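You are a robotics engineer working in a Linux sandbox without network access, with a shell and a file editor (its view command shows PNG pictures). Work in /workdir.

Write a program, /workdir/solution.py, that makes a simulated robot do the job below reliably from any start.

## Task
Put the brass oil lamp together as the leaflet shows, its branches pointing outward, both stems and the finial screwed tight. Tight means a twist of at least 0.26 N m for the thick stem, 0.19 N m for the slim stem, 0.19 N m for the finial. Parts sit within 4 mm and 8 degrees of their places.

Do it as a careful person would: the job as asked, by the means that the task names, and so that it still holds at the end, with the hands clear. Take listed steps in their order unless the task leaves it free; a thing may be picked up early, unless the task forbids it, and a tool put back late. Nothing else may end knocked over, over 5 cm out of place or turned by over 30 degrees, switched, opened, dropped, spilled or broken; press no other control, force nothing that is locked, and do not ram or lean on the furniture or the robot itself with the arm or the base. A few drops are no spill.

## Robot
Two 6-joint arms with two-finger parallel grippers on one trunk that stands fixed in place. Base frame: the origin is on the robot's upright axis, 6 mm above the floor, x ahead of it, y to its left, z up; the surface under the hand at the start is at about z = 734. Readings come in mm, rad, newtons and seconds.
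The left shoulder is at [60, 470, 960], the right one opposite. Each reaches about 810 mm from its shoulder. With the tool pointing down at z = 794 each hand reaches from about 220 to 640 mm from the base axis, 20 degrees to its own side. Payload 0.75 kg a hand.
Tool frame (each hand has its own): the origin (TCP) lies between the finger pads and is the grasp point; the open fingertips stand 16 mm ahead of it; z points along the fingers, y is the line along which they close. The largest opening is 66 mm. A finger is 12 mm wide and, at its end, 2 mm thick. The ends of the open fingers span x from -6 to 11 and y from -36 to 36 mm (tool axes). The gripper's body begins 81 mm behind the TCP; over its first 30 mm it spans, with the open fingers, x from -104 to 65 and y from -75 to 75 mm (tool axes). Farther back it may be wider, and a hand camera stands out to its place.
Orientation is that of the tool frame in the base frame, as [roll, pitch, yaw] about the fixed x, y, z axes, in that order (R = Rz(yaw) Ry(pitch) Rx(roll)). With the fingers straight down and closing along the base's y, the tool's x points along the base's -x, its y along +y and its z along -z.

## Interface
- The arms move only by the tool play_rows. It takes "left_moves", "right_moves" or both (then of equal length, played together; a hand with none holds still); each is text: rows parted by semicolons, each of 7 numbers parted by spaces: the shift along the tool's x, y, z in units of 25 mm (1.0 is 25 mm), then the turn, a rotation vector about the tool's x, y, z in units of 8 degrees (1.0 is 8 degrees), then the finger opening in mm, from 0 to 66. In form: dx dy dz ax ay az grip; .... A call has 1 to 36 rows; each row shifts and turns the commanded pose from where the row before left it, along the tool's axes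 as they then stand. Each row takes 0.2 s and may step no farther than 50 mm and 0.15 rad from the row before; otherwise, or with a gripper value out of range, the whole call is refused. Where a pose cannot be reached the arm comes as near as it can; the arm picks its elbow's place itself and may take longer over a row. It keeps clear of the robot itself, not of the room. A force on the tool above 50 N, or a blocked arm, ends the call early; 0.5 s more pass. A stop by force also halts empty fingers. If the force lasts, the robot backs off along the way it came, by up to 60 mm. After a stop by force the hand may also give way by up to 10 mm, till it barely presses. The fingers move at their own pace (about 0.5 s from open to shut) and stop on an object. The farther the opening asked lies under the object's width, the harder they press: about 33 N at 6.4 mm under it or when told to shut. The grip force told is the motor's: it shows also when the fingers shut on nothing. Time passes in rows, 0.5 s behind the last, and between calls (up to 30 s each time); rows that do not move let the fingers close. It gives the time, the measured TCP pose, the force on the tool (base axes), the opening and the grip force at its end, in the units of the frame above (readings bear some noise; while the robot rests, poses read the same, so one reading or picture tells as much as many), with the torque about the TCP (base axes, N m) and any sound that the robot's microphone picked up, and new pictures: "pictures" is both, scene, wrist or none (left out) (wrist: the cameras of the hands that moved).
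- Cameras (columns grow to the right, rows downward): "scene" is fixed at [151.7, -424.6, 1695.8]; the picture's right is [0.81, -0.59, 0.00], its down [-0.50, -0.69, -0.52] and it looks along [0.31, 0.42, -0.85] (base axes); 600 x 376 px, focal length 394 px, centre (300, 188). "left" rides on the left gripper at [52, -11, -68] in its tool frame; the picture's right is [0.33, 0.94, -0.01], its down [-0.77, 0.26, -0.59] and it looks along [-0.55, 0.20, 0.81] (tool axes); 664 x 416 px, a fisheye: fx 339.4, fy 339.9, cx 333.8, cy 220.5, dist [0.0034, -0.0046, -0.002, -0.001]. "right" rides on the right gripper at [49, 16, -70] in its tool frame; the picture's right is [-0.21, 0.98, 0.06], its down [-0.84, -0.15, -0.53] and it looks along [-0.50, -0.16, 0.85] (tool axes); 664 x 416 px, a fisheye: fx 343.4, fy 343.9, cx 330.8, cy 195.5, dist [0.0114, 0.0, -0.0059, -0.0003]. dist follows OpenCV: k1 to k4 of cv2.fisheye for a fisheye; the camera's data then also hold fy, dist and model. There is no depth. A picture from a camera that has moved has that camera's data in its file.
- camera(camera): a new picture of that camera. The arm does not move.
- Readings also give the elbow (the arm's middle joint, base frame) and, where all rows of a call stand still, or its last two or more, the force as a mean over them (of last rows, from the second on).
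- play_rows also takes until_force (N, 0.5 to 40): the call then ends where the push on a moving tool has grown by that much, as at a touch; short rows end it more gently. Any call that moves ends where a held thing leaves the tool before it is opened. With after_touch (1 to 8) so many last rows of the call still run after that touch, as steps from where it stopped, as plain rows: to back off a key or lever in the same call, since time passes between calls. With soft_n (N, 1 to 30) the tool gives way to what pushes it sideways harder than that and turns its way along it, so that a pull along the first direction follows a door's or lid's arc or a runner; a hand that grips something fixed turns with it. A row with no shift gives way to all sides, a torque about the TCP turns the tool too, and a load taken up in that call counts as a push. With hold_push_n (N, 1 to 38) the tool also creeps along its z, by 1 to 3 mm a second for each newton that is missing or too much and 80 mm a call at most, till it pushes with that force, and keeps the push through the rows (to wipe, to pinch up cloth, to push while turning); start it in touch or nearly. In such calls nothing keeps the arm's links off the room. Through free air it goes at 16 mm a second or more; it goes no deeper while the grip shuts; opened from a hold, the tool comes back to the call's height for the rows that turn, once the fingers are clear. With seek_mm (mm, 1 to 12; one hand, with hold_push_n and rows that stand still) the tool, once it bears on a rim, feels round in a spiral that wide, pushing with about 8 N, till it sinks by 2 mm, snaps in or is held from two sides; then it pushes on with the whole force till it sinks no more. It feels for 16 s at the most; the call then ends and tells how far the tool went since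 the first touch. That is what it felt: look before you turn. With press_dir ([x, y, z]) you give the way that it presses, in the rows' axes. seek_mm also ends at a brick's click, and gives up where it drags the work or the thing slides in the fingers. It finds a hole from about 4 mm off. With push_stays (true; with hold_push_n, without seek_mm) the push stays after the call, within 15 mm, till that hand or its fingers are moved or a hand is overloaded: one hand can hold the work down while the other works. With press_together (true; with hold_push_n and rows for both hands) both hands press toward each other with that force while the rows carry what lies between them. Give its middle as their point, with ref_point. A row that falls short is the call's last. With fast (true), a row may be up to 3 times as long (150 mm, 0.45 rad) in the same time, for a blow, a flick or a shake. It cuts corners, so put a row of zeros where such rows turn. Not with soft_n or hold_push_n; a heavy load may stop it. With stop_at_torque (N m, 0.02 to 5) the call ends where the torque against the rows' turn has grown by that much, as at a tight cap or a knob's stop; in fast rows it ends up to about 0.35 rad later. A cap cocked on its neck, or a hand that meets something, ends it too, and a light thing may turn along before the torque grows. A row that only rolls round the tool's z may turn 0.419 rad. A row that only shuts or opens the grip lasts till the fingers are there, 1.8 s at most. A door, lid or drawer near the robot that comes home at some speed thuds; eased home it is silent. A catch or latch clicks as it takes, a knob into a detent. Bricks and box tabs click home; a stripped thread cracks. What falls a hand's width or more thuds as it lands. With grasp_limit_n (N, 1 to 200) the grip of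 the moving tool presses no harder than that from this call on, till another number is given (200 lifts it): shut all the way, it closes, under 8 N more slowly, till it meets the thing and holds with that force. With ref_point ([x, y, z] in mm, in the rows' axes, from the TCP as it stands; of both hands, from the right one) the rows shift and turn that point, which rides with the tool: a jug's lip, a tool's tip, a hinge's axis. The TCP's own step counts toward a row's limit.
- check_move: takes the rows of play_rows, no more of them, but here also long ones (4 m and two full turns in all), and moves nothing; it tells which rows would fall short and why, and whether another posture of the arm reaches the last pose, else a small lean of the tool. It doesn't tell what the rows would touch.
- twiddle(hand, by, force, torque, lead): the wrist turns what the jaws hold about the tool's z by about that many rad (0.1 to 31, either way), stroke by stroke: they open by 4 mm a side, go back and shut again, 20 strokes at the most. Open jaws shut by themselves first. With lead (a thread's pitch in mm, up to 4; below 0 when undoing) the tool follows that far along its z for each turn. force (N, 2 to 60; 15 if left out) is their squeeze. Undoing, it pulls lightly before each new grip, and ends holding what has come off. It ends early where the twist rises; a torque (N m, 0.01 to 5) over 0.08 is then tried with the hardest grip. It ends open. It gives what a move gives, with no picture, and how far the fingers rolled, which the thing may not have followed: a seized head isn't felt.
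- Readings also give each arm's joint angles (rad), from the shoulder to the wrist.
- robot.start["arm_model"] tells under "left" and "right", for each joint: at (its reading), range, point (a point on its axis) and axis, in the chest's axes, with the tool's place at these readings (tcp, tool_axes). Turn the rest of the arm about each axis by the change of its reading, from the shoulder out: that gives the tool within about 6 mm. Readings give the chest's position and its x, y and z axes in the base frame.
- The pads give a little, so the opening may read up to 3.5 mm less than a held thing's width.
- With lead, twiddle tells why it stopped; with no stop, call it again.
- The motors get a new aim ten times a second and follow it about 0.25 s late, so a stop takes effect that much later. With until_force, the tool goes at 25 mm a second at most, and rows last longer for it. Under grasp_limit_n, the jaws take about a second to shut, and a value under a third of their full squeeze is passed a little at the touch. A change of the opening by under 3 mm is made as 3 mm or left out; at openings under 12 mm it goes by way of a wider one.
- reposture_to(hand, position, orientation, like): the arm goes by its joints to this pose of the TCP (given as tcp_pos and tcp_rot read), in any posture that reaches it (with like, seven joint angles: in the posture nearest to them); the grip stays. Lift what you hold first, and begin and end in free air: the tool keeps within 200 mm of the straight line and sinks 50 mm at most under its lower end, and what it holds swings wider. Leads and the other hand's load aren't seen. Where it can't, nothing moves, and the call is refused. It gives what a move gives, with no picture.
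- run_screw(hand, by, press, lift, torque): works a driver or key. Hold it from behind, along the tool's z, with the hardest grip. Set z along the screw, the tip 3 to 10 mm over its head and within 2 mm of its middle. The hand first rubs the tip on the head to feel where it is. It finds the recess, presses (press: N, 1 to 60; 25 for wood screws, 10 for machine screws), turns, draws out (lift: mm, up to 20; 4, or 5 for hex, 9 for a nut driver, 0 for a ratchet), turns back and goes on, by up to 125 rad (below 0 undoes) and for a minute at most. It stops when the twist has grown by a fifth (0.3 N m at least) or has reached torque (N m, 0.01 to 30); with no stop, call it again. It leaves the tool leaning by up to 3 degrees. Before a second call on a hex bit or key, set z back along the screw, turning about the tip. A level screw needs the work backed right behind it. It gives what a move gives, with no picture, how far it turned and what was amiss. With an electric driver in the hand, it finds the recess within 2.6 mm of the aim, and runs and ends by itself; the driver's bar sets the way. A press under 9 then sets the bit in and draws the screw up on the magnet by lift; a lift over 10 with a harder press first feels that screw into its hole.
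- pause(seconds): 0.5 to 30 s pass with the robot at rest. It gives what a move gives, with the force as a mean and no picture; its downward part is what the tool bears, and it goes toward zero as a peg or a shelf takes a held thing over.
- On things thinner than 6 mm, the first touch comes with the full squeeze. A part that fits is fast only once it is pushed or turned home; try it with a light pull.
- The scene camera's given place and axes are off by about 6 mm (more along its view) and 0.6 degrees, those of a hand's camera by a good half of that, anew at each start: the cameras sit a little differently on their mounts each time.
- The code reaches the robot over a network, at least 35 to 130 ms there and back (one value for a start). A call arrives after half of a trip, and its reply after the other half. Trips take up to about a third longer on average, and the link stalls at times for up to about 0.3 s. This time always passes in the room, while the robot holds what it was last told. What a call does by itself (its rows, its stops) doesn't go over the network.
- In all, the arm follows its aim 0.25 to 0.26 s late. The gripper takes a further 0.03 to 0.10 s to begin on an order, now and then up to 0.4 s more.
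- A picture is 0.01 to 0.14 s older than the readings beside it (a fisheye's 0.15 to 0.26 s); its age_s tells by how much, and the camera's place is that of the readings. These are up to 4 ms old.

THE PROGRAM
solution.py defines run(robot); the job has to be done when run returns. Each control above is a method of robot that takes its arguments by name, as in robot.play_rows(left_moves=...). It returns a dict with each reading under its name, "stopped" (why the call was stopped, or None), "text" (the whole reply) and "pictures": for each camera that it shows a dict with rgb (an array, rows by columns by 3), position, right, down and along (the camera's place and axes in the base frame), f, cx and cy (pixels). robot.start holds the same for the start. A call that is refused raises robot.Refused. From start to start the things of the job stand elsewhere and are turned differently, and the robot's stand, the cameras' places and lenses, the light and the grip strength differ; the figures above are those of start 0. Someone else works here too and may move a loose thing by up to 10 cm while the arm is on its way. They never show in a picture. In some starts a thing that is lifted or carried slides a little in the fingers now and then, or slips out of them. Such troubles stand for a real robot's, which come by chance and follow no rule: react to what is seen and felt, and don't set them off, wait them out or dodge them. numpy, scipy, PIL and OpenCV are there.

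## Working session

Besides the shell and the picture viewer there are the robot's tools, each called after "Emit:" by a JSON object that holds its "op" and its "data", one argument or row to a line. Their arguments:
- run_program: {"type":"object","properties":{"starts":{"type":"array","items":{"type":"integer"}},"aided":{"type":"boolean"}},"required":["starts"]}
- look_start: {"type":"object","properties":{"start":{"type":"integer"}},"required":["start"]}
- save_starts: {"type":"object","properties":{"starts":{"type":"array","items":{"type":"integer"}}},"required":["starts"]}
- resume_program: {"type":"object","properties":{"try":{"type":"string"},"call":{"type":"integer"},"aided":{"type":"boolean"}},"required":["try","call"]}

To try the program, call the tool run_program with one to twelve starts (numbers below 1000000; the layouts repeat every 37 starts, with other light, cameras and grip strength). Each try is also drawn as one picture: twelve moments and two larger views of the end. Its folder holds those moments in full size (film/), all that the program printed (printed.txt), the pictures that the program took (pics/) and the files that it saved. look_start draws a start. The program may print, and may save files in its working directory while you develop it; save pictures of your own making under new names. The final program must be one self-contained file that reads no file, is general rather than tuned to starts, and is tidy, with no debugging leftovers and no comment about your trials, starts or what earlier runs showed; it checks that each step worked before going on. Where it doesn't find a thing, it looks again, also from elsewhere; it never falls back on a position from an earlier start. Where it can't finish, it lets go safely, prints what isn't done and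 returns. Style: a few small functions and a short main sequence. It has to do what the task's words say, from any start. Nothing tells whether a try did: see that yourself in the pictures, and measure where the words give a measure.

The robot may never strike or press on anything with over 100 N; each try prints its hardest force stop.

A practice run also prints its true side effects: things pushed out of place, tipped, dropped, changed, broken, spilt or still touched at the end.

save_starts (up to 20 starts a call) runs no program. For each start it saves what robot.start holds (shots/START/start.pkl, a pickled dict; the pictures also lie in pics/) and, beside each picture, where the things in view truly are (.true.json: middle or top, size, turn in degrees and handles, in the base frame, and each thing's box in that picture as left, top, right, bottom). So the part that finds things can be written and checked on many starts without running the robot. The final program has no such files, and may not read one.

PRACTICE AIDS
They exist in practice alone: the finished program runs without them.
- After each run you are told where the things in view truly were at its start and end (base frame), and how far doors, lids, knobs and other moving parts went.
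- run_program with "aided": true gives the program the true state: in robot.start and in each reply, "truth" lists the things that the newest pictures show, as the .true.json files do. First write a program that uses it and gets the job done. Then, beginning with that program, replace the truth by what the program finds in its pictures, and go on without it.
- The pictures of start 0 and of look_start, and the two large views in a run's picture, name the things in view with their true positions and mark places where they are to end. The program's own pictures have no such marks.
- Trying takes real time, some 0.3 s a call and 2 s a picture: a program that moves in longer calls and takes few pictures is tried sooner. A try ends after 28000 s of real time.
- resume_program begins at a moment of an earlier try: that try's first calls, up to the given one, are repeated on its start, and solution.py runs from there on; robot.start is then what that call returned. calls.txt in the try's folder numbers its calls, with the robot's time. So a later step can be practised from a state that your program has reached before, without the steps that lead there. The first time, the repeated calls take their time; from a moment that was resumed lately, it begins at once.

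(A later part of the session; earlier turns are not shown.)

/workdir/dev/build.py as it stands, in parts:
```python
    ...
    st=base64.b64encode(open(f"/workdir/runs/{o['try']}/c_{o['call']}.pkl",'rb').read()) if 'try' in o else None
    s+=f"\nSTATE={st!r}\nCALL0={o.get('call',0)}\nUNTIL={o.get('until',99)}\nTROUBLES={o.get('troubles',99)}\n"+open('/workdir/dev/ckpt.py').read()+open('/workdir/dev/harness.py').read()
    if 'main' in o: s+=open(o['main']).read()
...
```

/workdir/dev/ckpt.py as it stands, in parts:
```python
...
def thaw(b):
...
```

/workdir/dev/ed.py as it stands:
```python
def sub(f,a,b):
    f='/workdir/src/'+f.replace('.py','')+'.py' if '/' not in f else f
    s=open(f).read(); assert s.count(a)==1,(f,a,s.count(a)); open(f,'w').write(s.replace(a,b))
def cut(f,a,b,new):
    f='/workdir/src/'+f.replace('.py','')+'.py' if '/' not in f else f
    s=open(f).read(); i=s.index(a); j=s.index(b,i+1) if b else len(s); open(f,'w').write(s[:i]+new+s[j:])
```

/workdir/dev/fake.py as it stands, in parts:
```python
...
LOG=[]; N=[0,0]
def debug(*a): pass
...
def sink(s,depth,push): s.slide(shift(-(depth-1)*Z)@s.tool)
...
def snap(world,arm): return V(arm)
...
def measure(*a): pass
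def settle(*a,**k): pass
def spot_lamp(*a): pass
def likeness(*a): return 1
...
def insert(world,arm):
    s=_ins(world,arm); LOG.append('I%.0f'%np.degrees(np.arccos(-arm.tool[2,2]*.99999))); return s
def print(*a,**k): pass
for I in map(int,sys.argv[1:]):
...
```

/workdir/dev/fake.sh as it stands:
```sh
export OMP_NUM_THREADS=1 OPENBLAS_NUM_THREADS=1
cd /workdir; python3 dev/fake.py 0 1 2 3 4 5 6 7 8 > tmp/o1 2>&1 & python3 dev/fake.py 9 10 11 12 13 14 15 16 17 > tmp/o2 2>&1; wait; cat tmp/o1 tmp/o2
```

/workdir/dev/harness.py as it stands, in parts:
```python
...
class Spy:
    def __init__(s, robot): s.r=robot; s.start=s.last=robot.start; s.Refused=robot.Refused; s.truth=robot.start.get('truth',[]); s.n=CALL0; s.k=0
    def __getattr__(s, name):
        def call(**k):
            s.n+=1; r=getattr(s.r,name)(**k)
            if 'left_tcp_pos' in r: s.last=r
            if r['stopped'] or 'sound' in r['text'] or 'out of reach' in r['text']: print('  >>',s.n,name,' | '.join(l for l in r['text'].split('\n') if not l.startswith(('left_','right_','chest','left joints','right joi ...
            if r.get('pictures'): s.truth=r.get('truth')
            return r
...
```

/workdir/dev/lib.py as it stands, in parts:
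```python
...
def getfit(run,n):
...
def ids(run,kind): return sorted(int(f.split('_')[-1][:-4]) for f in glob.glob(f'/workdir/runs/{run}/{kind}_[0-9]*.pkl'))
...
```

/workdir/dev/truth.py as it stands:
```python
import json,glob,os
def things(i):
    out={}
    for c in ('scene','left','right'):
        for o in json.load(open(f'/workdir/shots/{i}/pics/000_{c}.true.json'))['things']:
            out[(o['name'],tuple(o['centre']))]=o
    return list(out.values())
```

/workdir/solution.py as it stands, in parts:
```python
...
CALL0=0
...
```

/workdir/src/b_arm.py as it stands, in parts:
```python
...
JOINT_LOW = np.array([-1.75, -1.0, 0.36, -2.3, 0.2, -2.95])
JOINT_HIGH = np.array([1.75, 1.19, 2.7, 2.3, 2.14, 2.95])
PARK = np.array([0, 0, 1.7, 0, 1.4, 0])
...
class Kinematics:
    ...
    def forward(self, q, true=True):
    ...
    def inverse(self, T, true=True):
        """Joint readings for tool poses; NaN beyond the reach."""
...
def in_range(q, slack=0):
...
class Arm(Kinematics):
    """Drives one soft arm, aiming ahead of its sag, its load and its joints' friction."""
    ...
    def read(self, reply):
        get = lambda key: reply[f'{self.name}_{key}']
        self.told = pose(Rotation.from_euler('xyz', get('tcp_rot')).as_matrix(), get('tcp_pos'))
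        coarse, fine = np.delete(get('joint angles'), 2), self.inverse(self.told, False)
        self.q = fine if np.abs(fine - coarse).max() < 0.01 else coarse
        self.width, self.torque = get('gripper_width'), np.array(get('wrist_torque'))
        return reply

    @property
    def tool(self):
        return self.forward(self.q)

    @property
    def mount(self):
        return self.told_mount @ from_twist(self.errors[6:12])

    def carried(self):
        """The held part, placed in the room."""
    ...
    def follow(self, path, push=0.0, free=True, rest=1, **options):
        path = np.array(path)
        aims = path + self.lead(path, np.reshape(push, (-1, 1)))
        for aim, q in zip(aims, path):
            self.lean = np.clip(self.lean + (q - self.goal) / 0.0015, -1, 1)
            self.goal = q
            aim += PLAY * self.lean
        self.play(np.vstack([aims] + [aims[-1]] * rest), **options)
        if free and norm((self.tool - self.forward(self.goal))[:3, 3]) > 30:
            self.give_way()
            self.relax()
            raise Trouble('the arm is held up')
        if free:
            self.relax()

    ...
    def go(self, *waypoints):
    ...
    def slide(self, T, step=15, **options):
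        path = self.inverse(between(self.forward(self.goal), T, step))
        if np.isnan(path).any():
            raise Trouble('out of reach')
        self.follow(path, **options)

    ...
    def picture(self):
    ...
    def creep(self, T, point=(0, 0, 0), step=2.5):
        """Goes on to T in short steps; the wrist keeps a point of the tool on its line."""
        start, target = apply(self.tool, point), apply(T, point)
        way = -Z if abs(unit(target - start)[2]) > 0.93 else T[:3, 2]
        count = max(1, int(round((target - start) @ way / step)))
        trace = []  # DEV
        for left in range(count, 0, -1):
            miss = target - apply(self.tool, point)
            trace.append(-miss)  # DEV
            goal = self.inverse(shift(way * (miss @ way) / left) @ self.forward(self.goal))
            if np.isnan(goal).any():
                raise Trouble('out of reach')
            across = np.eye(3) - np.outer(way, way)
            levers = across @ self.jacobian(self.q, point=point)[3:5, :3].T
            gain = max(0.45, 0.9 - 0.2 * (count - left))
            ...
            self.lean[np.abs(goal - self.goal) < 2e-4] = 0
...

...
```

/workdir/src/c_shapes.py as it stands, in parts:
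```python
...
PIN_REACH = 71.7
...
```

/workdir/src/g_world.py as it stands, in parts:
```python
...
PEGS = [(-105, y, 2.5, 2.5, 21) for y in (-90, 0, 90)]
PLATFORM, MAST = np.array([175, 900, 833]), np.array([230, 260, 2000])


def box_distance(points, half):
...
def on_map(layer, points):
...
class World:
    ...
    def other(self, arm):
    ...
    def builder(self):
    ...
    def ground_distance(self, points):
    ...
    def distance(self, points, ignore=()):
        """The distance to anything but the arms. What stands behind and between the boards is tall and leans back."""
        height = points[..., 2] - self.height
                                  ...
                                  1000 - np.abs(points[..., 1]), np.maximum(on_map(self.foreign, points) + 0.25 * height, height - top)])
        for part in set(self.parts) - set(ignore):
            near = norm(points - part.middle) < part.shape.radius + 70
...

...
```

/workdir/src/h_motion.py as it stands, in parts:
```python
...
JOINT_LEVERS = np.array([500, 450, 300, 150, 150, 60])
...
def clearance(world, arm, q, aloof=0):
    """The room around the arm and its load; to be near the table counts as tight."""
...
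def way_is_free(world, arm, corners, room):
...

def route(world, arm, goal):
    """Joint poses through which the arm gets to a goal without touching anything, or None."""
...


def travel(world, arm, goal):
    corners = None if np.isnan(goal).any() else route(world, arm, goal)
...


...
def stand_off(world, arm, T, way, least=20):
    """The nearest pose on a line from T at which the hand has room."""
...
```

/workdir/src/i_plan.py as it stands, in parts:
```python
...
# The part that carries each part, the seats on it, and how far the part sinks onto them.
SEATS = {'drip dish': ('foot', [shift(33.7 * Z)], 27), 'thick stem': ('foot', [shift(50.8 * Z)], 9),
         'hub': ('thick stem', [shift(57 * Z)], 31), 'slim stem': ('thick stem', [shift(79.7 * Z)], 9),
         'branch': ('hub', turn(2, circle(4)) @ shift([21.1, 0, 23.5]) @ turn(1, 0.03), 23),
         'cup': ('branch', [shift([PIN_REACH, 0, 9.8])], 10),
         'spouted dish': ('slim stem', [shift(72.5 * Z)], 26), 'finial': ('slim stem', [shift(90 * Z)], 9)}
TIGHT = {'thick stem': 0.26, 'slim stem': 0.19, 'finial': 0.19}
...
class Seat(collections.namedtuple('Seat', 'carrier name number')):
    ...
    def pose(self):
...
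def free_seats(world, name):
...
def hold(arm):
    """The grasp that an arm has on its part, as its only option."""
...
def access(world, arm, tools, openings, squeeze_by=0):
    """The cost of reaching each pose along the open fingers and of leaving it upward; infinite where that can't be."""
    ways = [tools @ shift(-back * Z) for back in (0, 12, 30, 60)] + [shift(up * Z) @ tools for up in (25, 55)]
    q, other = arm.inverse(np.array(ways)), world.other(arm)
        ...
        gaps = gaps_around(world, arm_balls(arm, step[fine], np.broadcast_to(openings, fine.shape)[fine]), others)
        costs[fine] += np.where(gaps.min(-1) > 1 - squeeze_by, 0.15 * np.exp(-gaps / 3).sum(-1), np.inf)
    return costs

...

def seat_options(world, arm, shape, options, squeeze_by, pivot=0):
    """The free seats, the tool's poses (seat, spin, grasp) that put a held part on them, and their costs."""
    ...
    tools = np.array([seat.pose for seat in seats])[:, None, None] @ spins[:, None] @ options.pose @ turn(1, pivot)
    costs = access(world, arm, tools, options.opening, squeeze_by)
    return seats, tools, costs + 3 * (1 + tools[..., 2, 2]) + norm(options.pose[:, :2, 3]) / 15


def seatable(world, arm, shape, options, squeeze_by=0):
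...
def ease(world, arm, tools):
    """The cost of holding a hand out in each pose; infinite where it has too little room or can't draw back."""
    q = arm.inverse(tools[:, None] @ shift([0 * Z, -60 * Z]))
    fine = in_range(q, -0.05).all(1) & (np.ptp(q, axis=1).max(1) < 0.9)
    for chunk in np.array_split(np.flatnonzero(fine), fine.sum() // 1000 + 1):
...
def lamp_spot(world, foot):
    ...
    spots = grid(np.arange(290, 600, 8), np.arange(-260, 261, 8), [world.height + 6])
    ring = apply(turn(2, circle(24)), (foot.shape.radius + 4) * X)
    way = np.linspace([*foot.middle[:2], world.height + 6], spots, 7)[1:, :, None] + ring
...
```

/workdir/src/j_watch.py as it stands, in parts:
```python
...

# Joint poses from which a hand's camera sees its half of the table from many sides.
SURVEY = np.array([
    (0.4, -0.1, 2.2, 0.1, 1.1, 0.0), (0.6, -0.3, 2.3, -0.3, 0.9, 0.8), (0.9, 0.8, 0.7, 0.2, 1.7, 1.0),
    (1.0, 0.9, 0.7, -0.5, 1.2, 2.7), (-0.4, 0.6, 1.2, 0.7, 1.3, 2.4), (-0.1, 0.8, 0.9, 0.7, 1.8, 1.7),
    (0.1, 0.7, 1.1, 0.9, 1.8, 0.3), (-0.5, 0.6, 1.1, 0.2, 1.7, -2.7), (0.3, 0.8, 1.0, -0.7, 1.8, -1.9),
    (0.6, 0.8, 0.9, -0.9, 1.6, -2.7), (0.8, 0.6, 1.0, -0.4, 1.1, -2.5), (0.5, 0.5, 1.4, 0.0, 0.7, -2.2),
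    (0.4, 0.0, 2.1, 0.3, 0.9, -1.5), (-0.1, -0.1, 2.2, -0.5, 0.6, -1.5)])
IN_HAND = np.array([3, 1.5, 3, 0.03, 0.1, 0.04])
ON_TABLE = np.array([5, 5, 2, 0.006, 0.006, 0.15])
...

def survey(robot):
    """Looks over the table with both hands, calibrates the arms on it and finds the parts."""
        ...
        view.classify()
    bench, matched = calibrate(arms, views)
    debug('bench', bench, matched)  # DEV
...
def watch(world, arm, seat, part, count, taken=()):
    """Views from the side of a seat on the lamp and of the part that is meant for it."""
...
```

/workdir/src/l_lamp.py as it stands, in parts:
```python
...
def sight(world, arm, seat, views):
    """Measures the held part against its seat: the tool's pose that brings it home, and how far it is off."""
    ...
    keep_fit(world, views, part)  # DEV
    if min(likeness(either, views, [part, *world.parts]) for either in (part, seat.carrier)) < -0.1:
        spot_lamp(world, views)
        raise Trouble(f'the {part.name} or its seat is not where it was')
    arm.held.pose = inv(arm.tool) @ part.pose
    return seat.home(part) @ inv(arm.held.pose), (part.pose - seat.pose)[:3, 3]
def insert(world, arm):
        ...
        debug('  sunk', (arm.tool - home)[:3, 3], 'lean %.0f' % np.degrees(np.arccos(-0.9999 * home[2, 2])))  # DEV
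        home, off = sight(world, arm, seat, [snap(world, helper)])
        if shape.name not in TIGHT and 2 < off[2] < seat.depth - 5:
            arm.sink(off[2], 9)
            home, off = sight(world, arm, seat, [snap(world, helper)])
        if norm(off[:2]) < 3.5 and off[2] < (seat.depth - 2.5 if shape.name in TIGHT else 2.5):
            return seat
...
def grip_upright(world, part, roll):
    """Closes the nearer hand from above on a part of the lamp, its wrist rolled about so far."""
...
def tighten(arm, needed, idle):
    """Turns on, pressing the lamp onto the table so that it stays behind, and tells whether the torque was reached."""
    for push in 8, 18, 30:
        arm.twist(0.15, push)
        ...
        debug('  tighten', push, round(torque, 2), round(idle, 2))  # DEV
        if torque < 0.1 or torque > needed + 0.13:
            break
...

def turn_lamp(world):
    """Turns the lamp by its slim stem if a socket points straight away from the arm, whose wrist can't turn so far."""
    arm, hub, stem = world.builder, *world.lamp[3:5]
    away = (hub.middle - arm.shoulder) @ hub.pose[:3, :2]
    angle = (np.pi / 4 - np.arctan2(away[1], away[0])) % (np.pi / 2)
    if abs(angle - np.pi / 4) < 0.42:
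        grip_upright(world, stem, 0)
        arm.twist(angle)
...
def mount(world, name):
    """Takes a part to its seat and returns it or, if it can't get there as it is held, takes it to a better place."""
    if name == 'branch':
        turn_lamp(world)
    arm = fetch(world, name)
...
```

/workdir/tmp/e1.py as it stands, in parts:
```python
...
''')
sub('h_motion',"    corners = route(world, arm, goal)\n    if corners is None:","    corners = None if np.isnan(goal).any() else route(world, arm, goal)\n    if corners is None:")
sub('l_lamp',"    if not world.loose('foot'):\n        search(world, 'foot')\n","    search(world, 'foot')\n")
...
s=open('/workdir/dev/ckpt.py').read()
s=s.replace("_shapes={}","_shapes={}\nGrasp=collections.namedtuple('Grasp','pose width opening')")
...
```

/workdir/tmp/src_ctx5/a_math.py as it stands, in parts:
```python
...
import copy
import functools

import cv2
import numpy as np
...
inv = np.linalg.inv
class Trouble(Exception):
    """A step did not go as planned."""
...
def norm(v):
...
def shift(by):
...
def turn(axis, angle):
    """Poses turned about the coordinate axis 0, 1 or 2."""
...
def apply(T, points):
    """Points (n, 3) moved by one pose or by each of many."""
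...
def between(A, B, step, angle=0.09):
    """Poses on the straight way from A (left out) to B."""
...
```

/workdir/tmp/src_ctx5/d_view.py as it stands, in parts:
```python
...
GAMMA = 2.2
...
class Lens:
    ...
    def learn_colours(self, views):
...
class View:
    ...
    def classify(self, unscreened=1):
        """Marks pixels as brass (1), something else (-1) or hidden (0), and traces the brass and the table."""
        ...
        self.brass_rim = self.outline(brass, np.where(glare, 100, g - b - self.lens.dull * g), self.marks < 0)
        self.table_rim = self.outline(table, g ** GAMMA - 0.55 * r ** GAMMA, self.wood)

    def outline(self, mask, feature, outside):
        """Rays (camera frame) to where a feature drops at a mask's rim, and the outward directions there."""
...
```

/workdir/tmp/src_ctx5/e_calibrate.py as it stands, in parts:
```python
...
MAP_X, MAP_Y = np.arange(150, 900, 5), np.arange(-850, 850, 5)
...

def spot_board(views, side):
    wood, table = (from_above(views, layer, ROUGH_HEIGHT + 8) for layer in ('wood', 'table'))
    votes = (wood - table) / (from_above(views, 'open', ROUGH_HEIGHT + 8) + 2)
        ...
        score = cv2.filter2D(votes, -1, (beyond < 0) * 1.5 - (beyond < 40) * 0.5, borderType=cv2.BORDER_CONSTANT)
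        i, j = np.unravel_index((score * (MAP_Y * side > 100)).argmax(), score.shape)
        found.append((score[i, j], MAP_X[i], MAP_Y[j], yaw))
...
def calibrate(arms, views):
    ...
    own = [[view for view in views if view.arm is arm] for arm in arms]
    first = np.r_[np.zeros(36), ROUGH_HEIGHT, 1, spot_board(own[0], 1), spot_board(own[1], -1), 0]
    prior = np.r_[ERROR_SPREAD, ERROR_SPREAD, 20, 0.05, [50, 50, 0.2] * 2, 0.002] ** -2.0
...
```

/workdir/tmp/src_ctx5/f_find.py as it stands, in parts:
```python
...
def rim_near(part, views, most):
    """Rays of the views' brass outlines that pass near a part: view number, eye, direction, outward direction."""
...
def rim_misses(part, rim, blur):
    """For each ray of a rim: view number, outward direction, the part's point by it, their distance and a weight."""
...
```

```bash
cd /workdir/dev; cat > t1.py <<'E'
from lib import *
R=collections.defaultdict(list)
for run in ('029_start1','029_start4','029_start5','028_start0'):
  for n in ids(run,'f'):
    W,V=getfit(run,n); p=getattr(W,'fitted',None)
    if p and p.name=='spouted dish' and n>1430: p.seat=free_seats(W,p.name)[0]; W.lamp.append(p)
    measure(W,V); P={p:p.pose.copy() for p in W.lamp}
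    settle([([p],p.pose,np.array([1,1,3,.01,.01,.01])) for p in W.lamp],V,blurs=(1.8,1.3,1,.7,.5,.5))
    seen={p:(rim_misses(p,rim_near(p,V,150),.5)[:,8]>0).sum()>60 for p in W.lamp}
    d={p:(p.middle-apply(P[p],p.shape.middle))[2] for p in W.lamp}
    for p in W.lamp[1:]:
        if seen[p] and seen[p.seat.carrier]: R[p.name,run].append(d[p]-d[p.seat.carrier])
for k in sorted(R): print(k,len(R[k]),np.percentile(R[k],[25,50,75]))
E
python3 t1.py
```

```text
('branch', '028_start0') 4 [0.34 0.41 0.48]
('branch', '029_start1') 2 [0.05 0.18 0.3 ]
('branch', '029_start4') 26 [-0.17  0.14  0.38]
('branch', '029_start5') 22 [-0.1   0.37  0.7 ]
('cup', '028_start0') 2 [-0.33 -0.31 -0.29]
('cup', '029_start4') 3 [-0.36 -0.34 -0.21]
('cup', '029_start5') 10 [-0.88 -0.77 -0.27]
('drip dish', '028_start0') 5 [-0.87 -0.3  -0.29]
('drip dish', '029_start1') 6 [-0.73  0.23  0.43]
('drip dish', '029_start4') 12 [-0.88 -0.51 -0.38]
('drip dish', '029_start5') 20 [-0.94 -0.42  0.07]
('hub', '029_start4') 1 [-0.59 -0.59 -0.59]
('thick stem', '029_start4') 1 [-1.62 -1.62 -1.62]
```

```bash
cd /workdir && cat > tmp/e.py <<'E'
import sys; sys.path.insert(0,'/workdir/dev')
from ed import *
sub('i_plan',"shift(50.8 * Z)","shift(50.2 * Z)"); sub('i_plan',"shift(79.7 * Z)","shift(78.7 * Z)"); sub('i_plan',"shift(72.5 * Z)","shift(71.5 * Z)")
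sub('i_plan',"[21.1, 0, 23.5]","[21, 0, 24]"); sub('i_plan',"[PIN_REACH, 0, 9.8]","[PIN_REACH, 0, 9.2]"); sub('i_plan',"shift(90 * Z)","shift(89.2 * Z)")
sub('g_world',"PLATFORM, MAST = np.array([175, 900, 833]), np.array([230, 260, 2000])","PLATFORM, MAST = np.array([175, 900, 833]), np.array([230, 260, 2000])\nHALF_TABLE = 760")
cut('g_world','        """The distance to anything but','        for part in set(self.parts) - set(ignore)','''        """The distance to anything but the arms. The leaflet is tall and leans back, and walls may stand at the table's ends."""
        height, aside = points[..., 2] - self.height, np.abs(points[..., 1] - self.boards[:, 1, 3].mean())
        foreign = np.maximum(on_map(self.foreign, points) + 0.25 * height, height - np.where(aside < 410, 270, 35))
        robot = np.minimum(box_distance(points, PLATFORM), box_distance(points + 300 * X, MAST))
        gaps = np.minimum.reduce([self.ground_distance(points), foreign, robot, HALF_TABLE - aside])
''')
cut('j_watch',"# Joint poses from which","IN_HAND",'''# Joint poses from which a hand's camera sees its half of the table from many sides.
SURVEY = np.array([
    (0.4, -0.1, 2.2, 0.1, 1.1, 0.0), (0.6, -0.3, 2.3, -0.3, 0.9, 0.8), (0.9, 0.8, 0.7, 0.2, 1.7, 1.0),
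    (1.0, 0.9, 0.7, -0.5, 1.2, 2.7), (-0.1, 0.8, 0.9, 0.7, 1.8, 1.7), (0.1, 0.7, 1.1, 0.9, 1.8, 0.3),
    (0.3, 0.8, 1.0, -0.7, 1.8, -1.9), (0.6, 0.8, 0.9, -0.9, 1.6, -2.7), (0.8, 0.6, 1.0, -0.4, 1.1, -2.5),
    (0.5, 0.5, 1.4, 0.0, 0.7, -2.2), (0.4, 0.0, 2.1, 0.3, 0.9, -1.5)])
OUTER_SURVEY = np.array([(0.3, -0.1, 2.2, -0.5, 0.6, -1.5), (0, 0.6, 1.1, 0.2, 1.7, -2.7), (0, 0.6, 1.2, 0.7, 1.3, 2.4)])
''')
cut('j_watch',"def survey","    bench, matched",'''def tour(arm, poses):
    for q in poses:
        arm.go(q)
        yield arm.picture()


def scan(arm):
    """Views of an arm's half of the table, the last ones from as far out as its board leaves room for."""
    views = list(tour(arm, SURVEY))
    arm.lens.learn_colours(views)
    _, y, _ = spot_board([view.classify() for view in views])
    views += [view.classify() for view in tour(arm, OUTER_SURVEY - [np.clip((abs(y) - 160) / 500, 0, 0.5), 0, 0, 0, 0, 0])]
    arm.go(PARK)
    return views


def survey(robot):
    """Looks over the table with both hands, calibrates the arms on it and finds the parts."""
    arms = [Arm(name, robot) for name in ('left', 'right')]
    for arm in arms:
        arm.go(PARK)
    views = [view for arm in arms for view in scan(arm)]
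''')
sub('d_view',"""0.55 * r ** GAMMA, self.wood)
""","""0.55 * r ** GAMMA, self.wood)
        return self
""")
sub('e_calibrate',"def spot_board(views, side):\n",'def spot_board(views):\n    """The rough place and yaw of the board on the side of the arm that took the views."""\n')
sub('e_calibrate',"(MAP_Y * side > 100)","(MAP_Y * np.sign(views[0].arm.shoulder[1]) > 100)")
sub('e_calibrate',"spot_board(own[0], 1), spot_board(own[1], -1)","spot_board(own[0]), spot_board(own[1])")
sub('i_plan',"for back in (0, 12, 30, 60)]","for back in (2.5, 12, 30, 60)]")
sub('i_plan',"gaps.min(-1) > 1 - squeeze_by, 0.15 * np.exp(-gaps / 3).sum(-1), np.inf)","gaps.min(-1) > 1.3 - squeeze_by, 0.8 * np.exp(-gaps / 2).sum(-1), np.inf)")
sub('i_plan',"(foot.shape.radius + 4) * X","(foot.shape.radius + 12) * X")
sub('i_plan',"""    q = arm.inverse(tools[:, None] @ shift([0 * Z, -60 * Z]))
    fine = in_range(q, -0.05).all(1) & (np.ptp(q, axis=1).max(1) < 0.9)""","""    q = arm.inverse(tools[:, None] @ shift([0 * Z, -60 * Z]))
    fine = in_range(q, -np.array([0.05, 0.05, 0.3, 0.1, 0.1, 0.1])).all(1) & (np.ptp(q, axis=1).max(1) < 0.9)""")
sub('i_plan',"""    costs = access(world, arm, tools, options.opening, squeeze_by)
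    return seats""","""    costs = access(world, arm, tools, options.opening, squeeze_by)
    if shape.name == 'hub':
        costs += 2 + 2 * np.cos(4 * socket_bearing(world, tools @ inv(options.pose)))
    return seats""")
sub('i_plan',"def seat_options",'''def socket_bearing(world, hubs):
    """The angle from a hub's first socket to where it would point straight away from the arm, whose wrist can't turn so far."""
    away = -apply(inv(hubs), world.builder.shoulder)
    return np.arctan2(away[..., 1], away[..., 0])


def seat_options''')
cut('l_lamp','def turn_lamp','        grip_upright(world, stem, 0)','''def turn_lamp(world):
    """Turns the lamp by its slim stem if the hub's sockets lie awkwardly for the arm."""
    arm, hub, stem = world.builder, *world.lamp[3:]
    angle = (np.pi / 4 - socket_bearing(world, hub.pose)) % (np.pi / 2)
    if abs(angle - np.pi / 4) < 0.35:
''')
sub('l_lamp',"""    if name == 'branch':
        turn_lamp""","""    if world.lamp[-1].name == 'slim stem' and not world.doubt:
        turn_lamp""")
sub('b_arm',"""    @property
    def roll(self):""",'''    def wiggle(self, depth, push):
        """Pushes the held part down while rocking it, so that it doesn't stay wedged."""
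        angles, sizes = 0.8 * np.arange(18), 0.04 * np.sin(np.linspace(0, np.pi, 18))
        rocked = turn(0, sizes * np.cos(angles)) @ turn(1, sizes * np.sin(angles)) @ turn(2, sizes * np.sin(0.6 * angles))
        path = self.inverse(shift(-np.linspace(0, depth * Z, 18)) @ self.carried().pose @ rocked @ inv(self.held.pose))
        self.follow(path, self.held.shape.weight + push, free=False)

    @property
    def roll(self):''')
sub('b_arm',"""        path = self.inverse(between(self.forward(self.goal), T, step))
        if np.isnan(path).any():
            raise Trouble('out of reach')
        self.follow(path, **options)""","""        self.follow(self.inverse(between(self.forward(self.goal), T, step)), **options)""")
sub('b_arm',"""        path = np.array(path)
""","""        path = np.array(path)
        if np.isnan(path).any():
            raise Trouble('out of reach')
""")
sub('b_arm',"""            if np.isnan(goal).any():
                raise Trouble('out of reach')
""","")
sub('l_lamp',"""    if min(likeness(either, views, [part, *world.parts]) for either in (part, seat.carrier)) < -0.1:
        spot_lamp(world, views)
        raise Trouble(f'the {part.name} or its seat is not where it was')
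""","""    if max(likeness(mounted, views, [part, *world.parts]) for mounted in world.lamp) < 0.2:
        spot_lamp(world, watch(world, world.other(arm), seat, seat.carrier, 2))
        raise Trouble('the lamp is not where it was')
    if likeness(part, views, world.parts) < 0:
        raise Trouble(f'the {part.name} has shifted in the hand')
""")
sub('l_lamp',"""        home, off = sight(world, arm, seat, [snap(world, helper)])
        if shape.name not in TIGHT and 2 < off[2] < seat.depth - 5:
            arm.sink(off[2], 9)
            home, off = sight(world, arm, seat, [snap(world, helper)])
        if norm(off[:2]) < 3.5 and""","""        if shape.name not in TIGHT and 1.5 < (left := (arm.tool - home)[2, 3]) < seat.depth - 4:
            arm.wiggle(left, 7)
            debug('  wiggled', (arm.tool - home)[:3, 3])  # DEV
        home, off = sight(world, arm, seat, [snap(world, helper)])
        if norm(off[:2]) < 8 and""")
sub('l_lamp',"""    for push in 8, 18, 30:""","""    for push in 4, 10, 18:""")
sub('l_lamp',"torque > needed + 0.13:","torque > needed + 0.09:")
cut('h_motion',"def route","def travel",'''def length(*corners):
    return norm(np.diff(corners, axis=0) * JOINT_LEVERS).sum()


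def ways_out(world, arm, q, toward, room):
    """Some roomy poses to which the arm gets straight from q."""
    chance = np.random.default_rng(0)
    strays = chance.normal([0, -0.4, 0, 0, 0, 0], [0.3, 0.3, 0.4, 0.5, 0.4, 0.5], (200, 6)) * chance.uniform(0.3, 1, (200, 1))
    poses = np.clip(q + chance.random((200, 1)) * chance.random((200, 6)) * (toward - q) + strays, JOINT_LOW, JOINT_HIGH)
    poses = poses[clearance(world, arm, poses) > room]
    return itertools.islice((via for via in poses if way_is_free(world, arm, [q, via], room)), 10)


def detours(world, arm, ends, room):
    yield []
    yield from (np.maximum(ends - [0, lift, 0, 0, 0, 0], JOINT_LOW) for lift in (0.1, 0.2, 0.3, 0.45))
    pairs = itertools.product(ways_out(world, arm, *ends, room), ways_out(world, arm, *ends[::-1], room))
    yield from sorted(pairs, key=lambda pair: length(ends[0], *pair, ends[1]))


def route(world, arm, goal):
    """Joint poses through which the arm gets to a goal without touching anything, or None."""
    for room in 25, 12:
        for detour in detours(world, arm, np.array([arm.goal, goal]), room):
            if way_is_free(world, arm, [arm.goal, *detour, goal], room):
                return [*detour, goal]


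''')
sub('a_math',"import functools\n","import functools\nimport itertools\n")
sub('/workdir/dev/fake.py',"def print(*a,**k): pass",'''_route=route; RS=[]
def old_route(world, arm, goal):
    ends, chance = np.array([arm.goal, goal]), np.random.default_rng(0)
    for k in range(300):
        detour = ends - [0, min(0.07 * k, 0.45), 0, 0, 0, 0]
        if k > 6: detour = detour + chance.random((2, 6)) * (detour[::-1] - detour) + chance.normal(0, 0.15 + k % 100 / 300, (2, 6))
        corners = [*np.clip(detour, JOINT_LOW, JOINT_HIGH)[:2 * k], goal]
        if way_is_free(world, arm, [arm.goal, *corners], 25 - k / 20): return corners,k
    return None,300
def route(world,arm,goal):
    t=time.time(); c=_route(world,arm,goal); t=time.time()-t
    if not c: LOG.append('noroute')
    if 'RS' in os.environ:
        o,k=old_route(world,arm,goal)
        if k>6: RS.append((k,int(length(arm.goal,*o)) if o else 0,int(length(arm.goal,*c)) if c else 0,round(t,1)))
    return c
import os,atexit; atexit.register(lambda:RS and sys.stdout.write(f'{len(RS)} {np.mean(RS,0)} {[r for r in RS if r[0]>100 or not r[2]]}\\n'))
def print(*a,**k): pass''')
sub('/workdir/dev/harness.py',"""            if r['stopped'] or 'sound' in r['text'] or 'out of reach' in r['text']: print('  >>',s.n,name,' | '.join(l for l in r['text'].split('\\n') if not l.startswith(('left_','right_','chest','left joints','right joints','clock')))[:250])""",
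"""            odd=' | '.join(l for l in r['text'].split('\\n') if not l.startswith(('left_','right_','chest','left joints','right joints','clock','stops so far')))[:330]; key=''.join(c for c in odd if c.isalpha())[:60]; s.seen[key]+=1
            if odd and (r['stopped'] or 'sound' in odd or 'heard' in odd or 'out of reach' in odd or s.seen[key]<3): print('  >>',s.n,name,odd)""")
sub('/workdir/dev/harness.py',"s.n=CALL0; s.k=0","s.n=CALL0; s.k=0; s.seen=collections.Counter()")
E
python3 tmp/e.py; cd dev; cat > t1.py <<'E'
from lib import *
W=thaw(open('../runs/029_start5/t_1327.pkl','rb').read()); arm=W.arms[1]; shape=arm.held.shape
seats, tools, costs = seat_options(W, arm, shape, hold(arm), 2); best = np.unravel_index(costs.argmin(), costs.shape); seat, home = seats[best[0]], tools[best]
g=arm.inverse(stand_off(W,arm,shift((seat.depth + 20) * Z) @ home,Z,20)); print(arm.q,g,clearance(W,arm,np.array([arm.q,g])),W.arms[0].q); t=time.time(); print(route(W,arm,g),time.time()-t)
E
python3 t1.py; RS=1 sh fake.sh | sed 's/| //g'
```

```text
[ 1.23  1.04  1.06 -1.79  0.56 -1.26] [0.21 0.54 1.92 1.6  1.56 0.65] [11.07 34.44] [-0.   -0.01  1.7  -0.    1.4   0.  ]
[array([ 1.09,  0.8 ,  0.84, -1.87,  0.2 , -0.7 ]), array([0.4 , 0.51, 1.07, 0.66, 0.96, 0.06]), array([0.21, 0.54, 1.92, 1.6 , 1.56, 0.65])] 0.39138245582580566
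0 d=[492, 627] fo: l23 fo: dr: l0 I0 th: l51@29 I40 l0@31 hu: l0 I0 sl: l40@51 I50 l0@52 br: r21@71 H17/110 l32@18 I2 br: r20@19!-1 I92 br: r24@51!1 I85 br: r3@55 H15/110 l47@18 I2 cu: r0 I2 cu: r23 I22 cu: r40 I40 cu: r11 H3/170 l70 I92 sp: l0 I0 fi: l44@11!1 I60 l0@14 n=869 sim=1460 cpu=61s
1 d=[505, 612] fo: l60 fo: dr: l0 I0 th: l49@30 I40 l0@32 hu: l11 I11 sl: l39@51 I50 l0@53 br: r23@21 I17 br: r4@74 H18/110 l50@18 I2 br: r4@74 H18/110 l50@18 I2 br: r8@74 H18/110 l51@18 I2 cu: r0 I2 cu: r23 I22 cu: r40 I40 cu: r60 I59 sp: l0 I0 fi: l50@11 I50 l0@14 n=869 sim=1462 cpu=38s
2 d=[491, 629] fo: l50 fo: dr: l18 I2 th: l51@27 I40 l0@29 hu: l0 I0 sl: l37@49!-1 I80 l0@48 br: r14@51!-1 H11/110 l35@16 I2 br: r1@68!0 H14/110 l50@16 I2 br: r14@68!0 H14/110 l50@16 I2 br: r27@0!-1 H11/110 l54@16 I2 cu: r0 I2 cu: r23 I22 cu: r40 I40 cu: r60 I59 sp: l0 I0 fi: l49@10 I50 l0@13 n=892 sim=1507 cpu=40s
3 d=[498, 610] fo: l0 fo: dr: l11 I11 th: l40@30 I50 l0@32 hu: l0 I0 sl: l50@50 I40 l0@53 br: r24@17 I17 br: r3@71 H18/110 l50@18 I2 br: r8@73 H18/110 l51@18 I2 br: r10@0!-1 H8/110 l51@18 I2 cu: r0 I2 cu: r23 I22 cu: r40 I40 cu: r8 I59 sp: l0 I0 fi: l31@11!1 I70 l0@14 n=869 sim=1415 cpu=38s
4 d=[677, 488] fo: r23 fo: dr: r11 I11 th: r49@29 I40 r0@31 hu: r0 I0 sl: l40@50!1 I50 r0@51 br: l22@37!0 I72 br: l4@64 H14/110 r53@17 I2 br: l1@17!-0 I90 br: l22@16!-1 H4/170 r23@42 I17 cu: l23 I24 cu: l30 I30 cu: l50 I50 cu: r26 I39 sp: r11 I11 fi: r0@11 I0 r0@14 n=846 sim=1451 cpu=29s
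5 d=[640, 496] fo: r23 fo: dr: r0 I0 th: l30@30 I60 r0@32 hu: r22@21 S7(539,-570) hu: r23!1 I23 sl: r41@51!0 I50 r0@53 br: l38@17 I32 br: r8@18 I3 br: r25@17 I32 br: l2@71!0 I90 cu: l0 I2 cu: l23 I23 cu: l50 I50 cu: l23 S0(509,60) cu: l23 H4/170 r58 I92 sp: r0 I0 fi: l41@11 I60 r0@14 n=877 sim=1445 cpu=65s
6 d=[500, 707] fo: l50 fo: dr: l30 I40 th: l40@28 I50 l0@30 hu: l36 I40 sl: l30@49 I60 l0@50 br: r14@17 S7(449,-60) br: r38@29 I32 br: r38@-3 H16/110 l59@21 I32 br: r13@41!-1 H16/110 l46@17 I2 br: r20@0!-1 H12/110 l81@17 I2 cu: r30 I31 cu: r40 I40 cu: r70 I70 cu: r0 H4/110 l73 I92 sp: l11 I11 fi: l47@14!-0 I60 l0@14 n=919 sim=1580 cpu=57s
7 d=[495, 571] fo: l0 fo: dr: l0 I0 th: l41@28 I50 l0@30 hu: l0 I0 sl: l50@48 I40 l0@50 br: r28@17 I2 br: r22@34 I74 br: r3@68 H16/110 l31@17 I2 br: r4@68 H16/110 l50@17 I2 cu: r0 I2 cu: r11 I11 cu: r30 I29 cu: r40 I38 sp: l0 I0 fi: l50@10 I50 l0@14 n=846 sim=1392 cpu=37s
8 d=[496, 641] fo: l23 fo: dr: l0 I0 th: l0@26 I0 l0@29 hu: l0 I0 sl: l31@46!0 I60 l0@48 br: r9@20 I18 br: r3@67 H14/110 l50@16 I2 br: r3@67 H14/110 l50@16 I2 br: - cu: r0 I2 cu: r30 I30 cu: r40 I40 cu: r11 H3/170 l41 I92 sp: l0 I0 fi: l48@10 I50 l0@13 n=818 sim=1391 cpu=48s
88 [  44.28 1126.12  721.73    0.29] [(112, 1300, 1002, 0.4), (102, 1195, 1007, 0.5), (300, 0, 1106, 1.7), (102, 1338, 1160, 0.6), (102, 1333, 1162, 0.5), (101, 1186, 976, 0.3), (109, 1477, 1075, 0.5), (300, 0, 1374, 1.0)]
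9 d=[669, 497] fo: r30 fo: dr: l25 I40 th: l40@28 I50 r0@30 hu: l40 I40 sl: l51@48 I40 r0@50 br: r7@17 I1 br: r4@17!0 I90 br: r20@68!1 H6/170 l86@24 I47 br: - cu: r0 I2 cu: r0 I2 cu: r23 I21 cu: r23 I21 sp: l40 I40 fi: l25@13!0 I80 r0@14 n=771 sim=1316 cpu=27s
10 d=[494, 623] fo: l23 fo: dr: l0 I0 th: l39@27 I50 l0@29 hu: l0 I0 sl: l9@49 I111 l0@48 br: r11@16 I18 br: r7@17 S7(480,-59) br: r23@-3 H12/110 l39@24 I47 br: r17@16 S7(479,-59) br: r22@16 S7(479,-60) br: r37@15 S7(479,-60) br: r22@28 S7(510,-29) br: l53@21 TROUBLE<the branch has shifted in the hand ['insert', 'insert']> br: S7(479,630) l8@25 I3 br: r3@67 H14/110 l50@16 I2 cu: r0 I2 cu: r23 I22 cu: r40 I40 cu: r40 I38 sp: l0 I0 fi: l34@10!-1 I70 l0@13 n=1027 sim=1751 cpu=67s
11 d=[495, 642] fo: l23 fo: dr: l0 I0 th: l49@30 I40 l0@32 hu: l0 I0 sl: l42@51!0 I50 l0@53 br: r25@17 I32 br: r41@25 I47 br: r4@72 H18/110 l51@18 I2 br: r27@39!-3 H5/110 l46@18 I2 cu: r0 I2 cu: r30 I30 cu: r50 I50 cu: r0 H6/170 l51 I92 sp: l0 I0 fi: l48@11 I50 l0@14 n=869 sim=1473 cpu=49s
12 d=[503, 572] fo: l0 fo: dr: l8 I21 th: l29@27 I60 l0@28 hu: l0 I0 sl: l40@45 I50 l0@47 br: r22@31 I74 br: r19@50!-0 H12/110 l31@16 I2 br: r2@66 H13/110 l70@16 I2 br: r4@66 H13/110 l39@16 I2 cu: r0 I2 cu: r0 I2 cu: r23 I22 cu: r34 I38 sp: l0 I0 fi: l45@10!0 I60 l0@13 n=869 sim=1455 cpu=39s
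13 d=[676, 493] fo: r50 fo: dr: l40 I40 th: l40@28 I50 r0@30 hu: l40 I40 sl: l40@48 I50 r0@50 br: r22@39 I77 br: r22@63 I81 br: r3@0!-1 H36/110 l56@70 H38/110 r36@16 I2 br: - cu: r0 I2 cu: r0 I2 cu: r11 I10 cu: r23 I21 sp: l40 I40 fi: l30@10 I70 r0@13 n=794 sim=1309 cpu=30s
14 d=[495, 693] fo: l30 fo: dr: l11 I11 th: l31@30 I60 l0@31 hu: l0 I0 sl: l51@55!1 I40 l0@52 br: r26@19 H3/110 l50@34 I47 br: r22@35 I74 br: r22@70 H16/110 l78@17 I2 br: r24@44!1 H3/110 l55@17 I2 cu: r23 I23 cu: l30 I29 cu: r60 I60 cu: r53 H4/170 l66 I92 sp: l0 I0 fi: l38@11 I50 l0@14 n=899 sim=1587 cpu=56s
15 d=[499, 593] fo: l0 fo: dr: l0 I0 th: l49@30 I40 l0@32 hu: l0 I0 sl: l15@54 I100 l0@53 br: r22@36 I74 br: r24@74!-0 I90 br: r22@17 I17 br: r2@72 H18/110 l40@18 I2 cu: r0 I2 cu: r23 I22 cu: r30 I29 cu: r60 I59 sp: l0 I0 fi: l48@11 I50 l0@14 n=823 sim=1364 cpu=39s
16 d=[692, 499] fo: r60 fo: dr: l40 I40 th: l29@27 I60 r0@28 hu: l40 I40 sl: l40@45 I50 r0@47 br: r10@16 I3 br: r26@61 H24/110 l48@15 I47 br: r6@16 H29/110 l57@68 H37/110 r45@16 I2 br: r4@38!-1 H3/110 l68@68 H36/110 r45@16 I2 cu: r0 I2 cu: r0 I2 cu: r11 I10 cu: r23 I21 sp: l40 I40 fi: l34@10 I50 r0@13 n=913 sim=1550 cpu=38s
17 d=[495, 642] fo: l60 fo: dr: l0 I0 th: l50@27 I40 l0@29 hu: l0 I0 sl: l49@47 I40 l0@49 br: r38@15 I32 br: r16@0!1 H11/110 l51@16 I2 br: r5@66!1 H15/110 l30@16 I2 br: r22@43 H15/110 l44@16 I2 cu: r0 I2 cu: r30 I30 cu: r40 I40 cu: r0 H4/110 l66 I92 sp: l0 I0 fi: l22@10 I67 l0@13 n=892 sim=1543 cpu=59s
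90 [  47.59 1119.06  703.87    0.28] [(300, 0, 1006, 0.5), (109, 1470, 947, 0.6), (102, 1109, 1003, 0.3), (292, 1277, 1169, 1.4), (300, 0, 1259, 1.0), (102, 1203, 997, 0.6), (108, 1277, 1108, 0.0), (145, 1103, 1004, 0.6), (116, 1156, 940, 0.4), (116, 1137, 1230, 0.8)]
```

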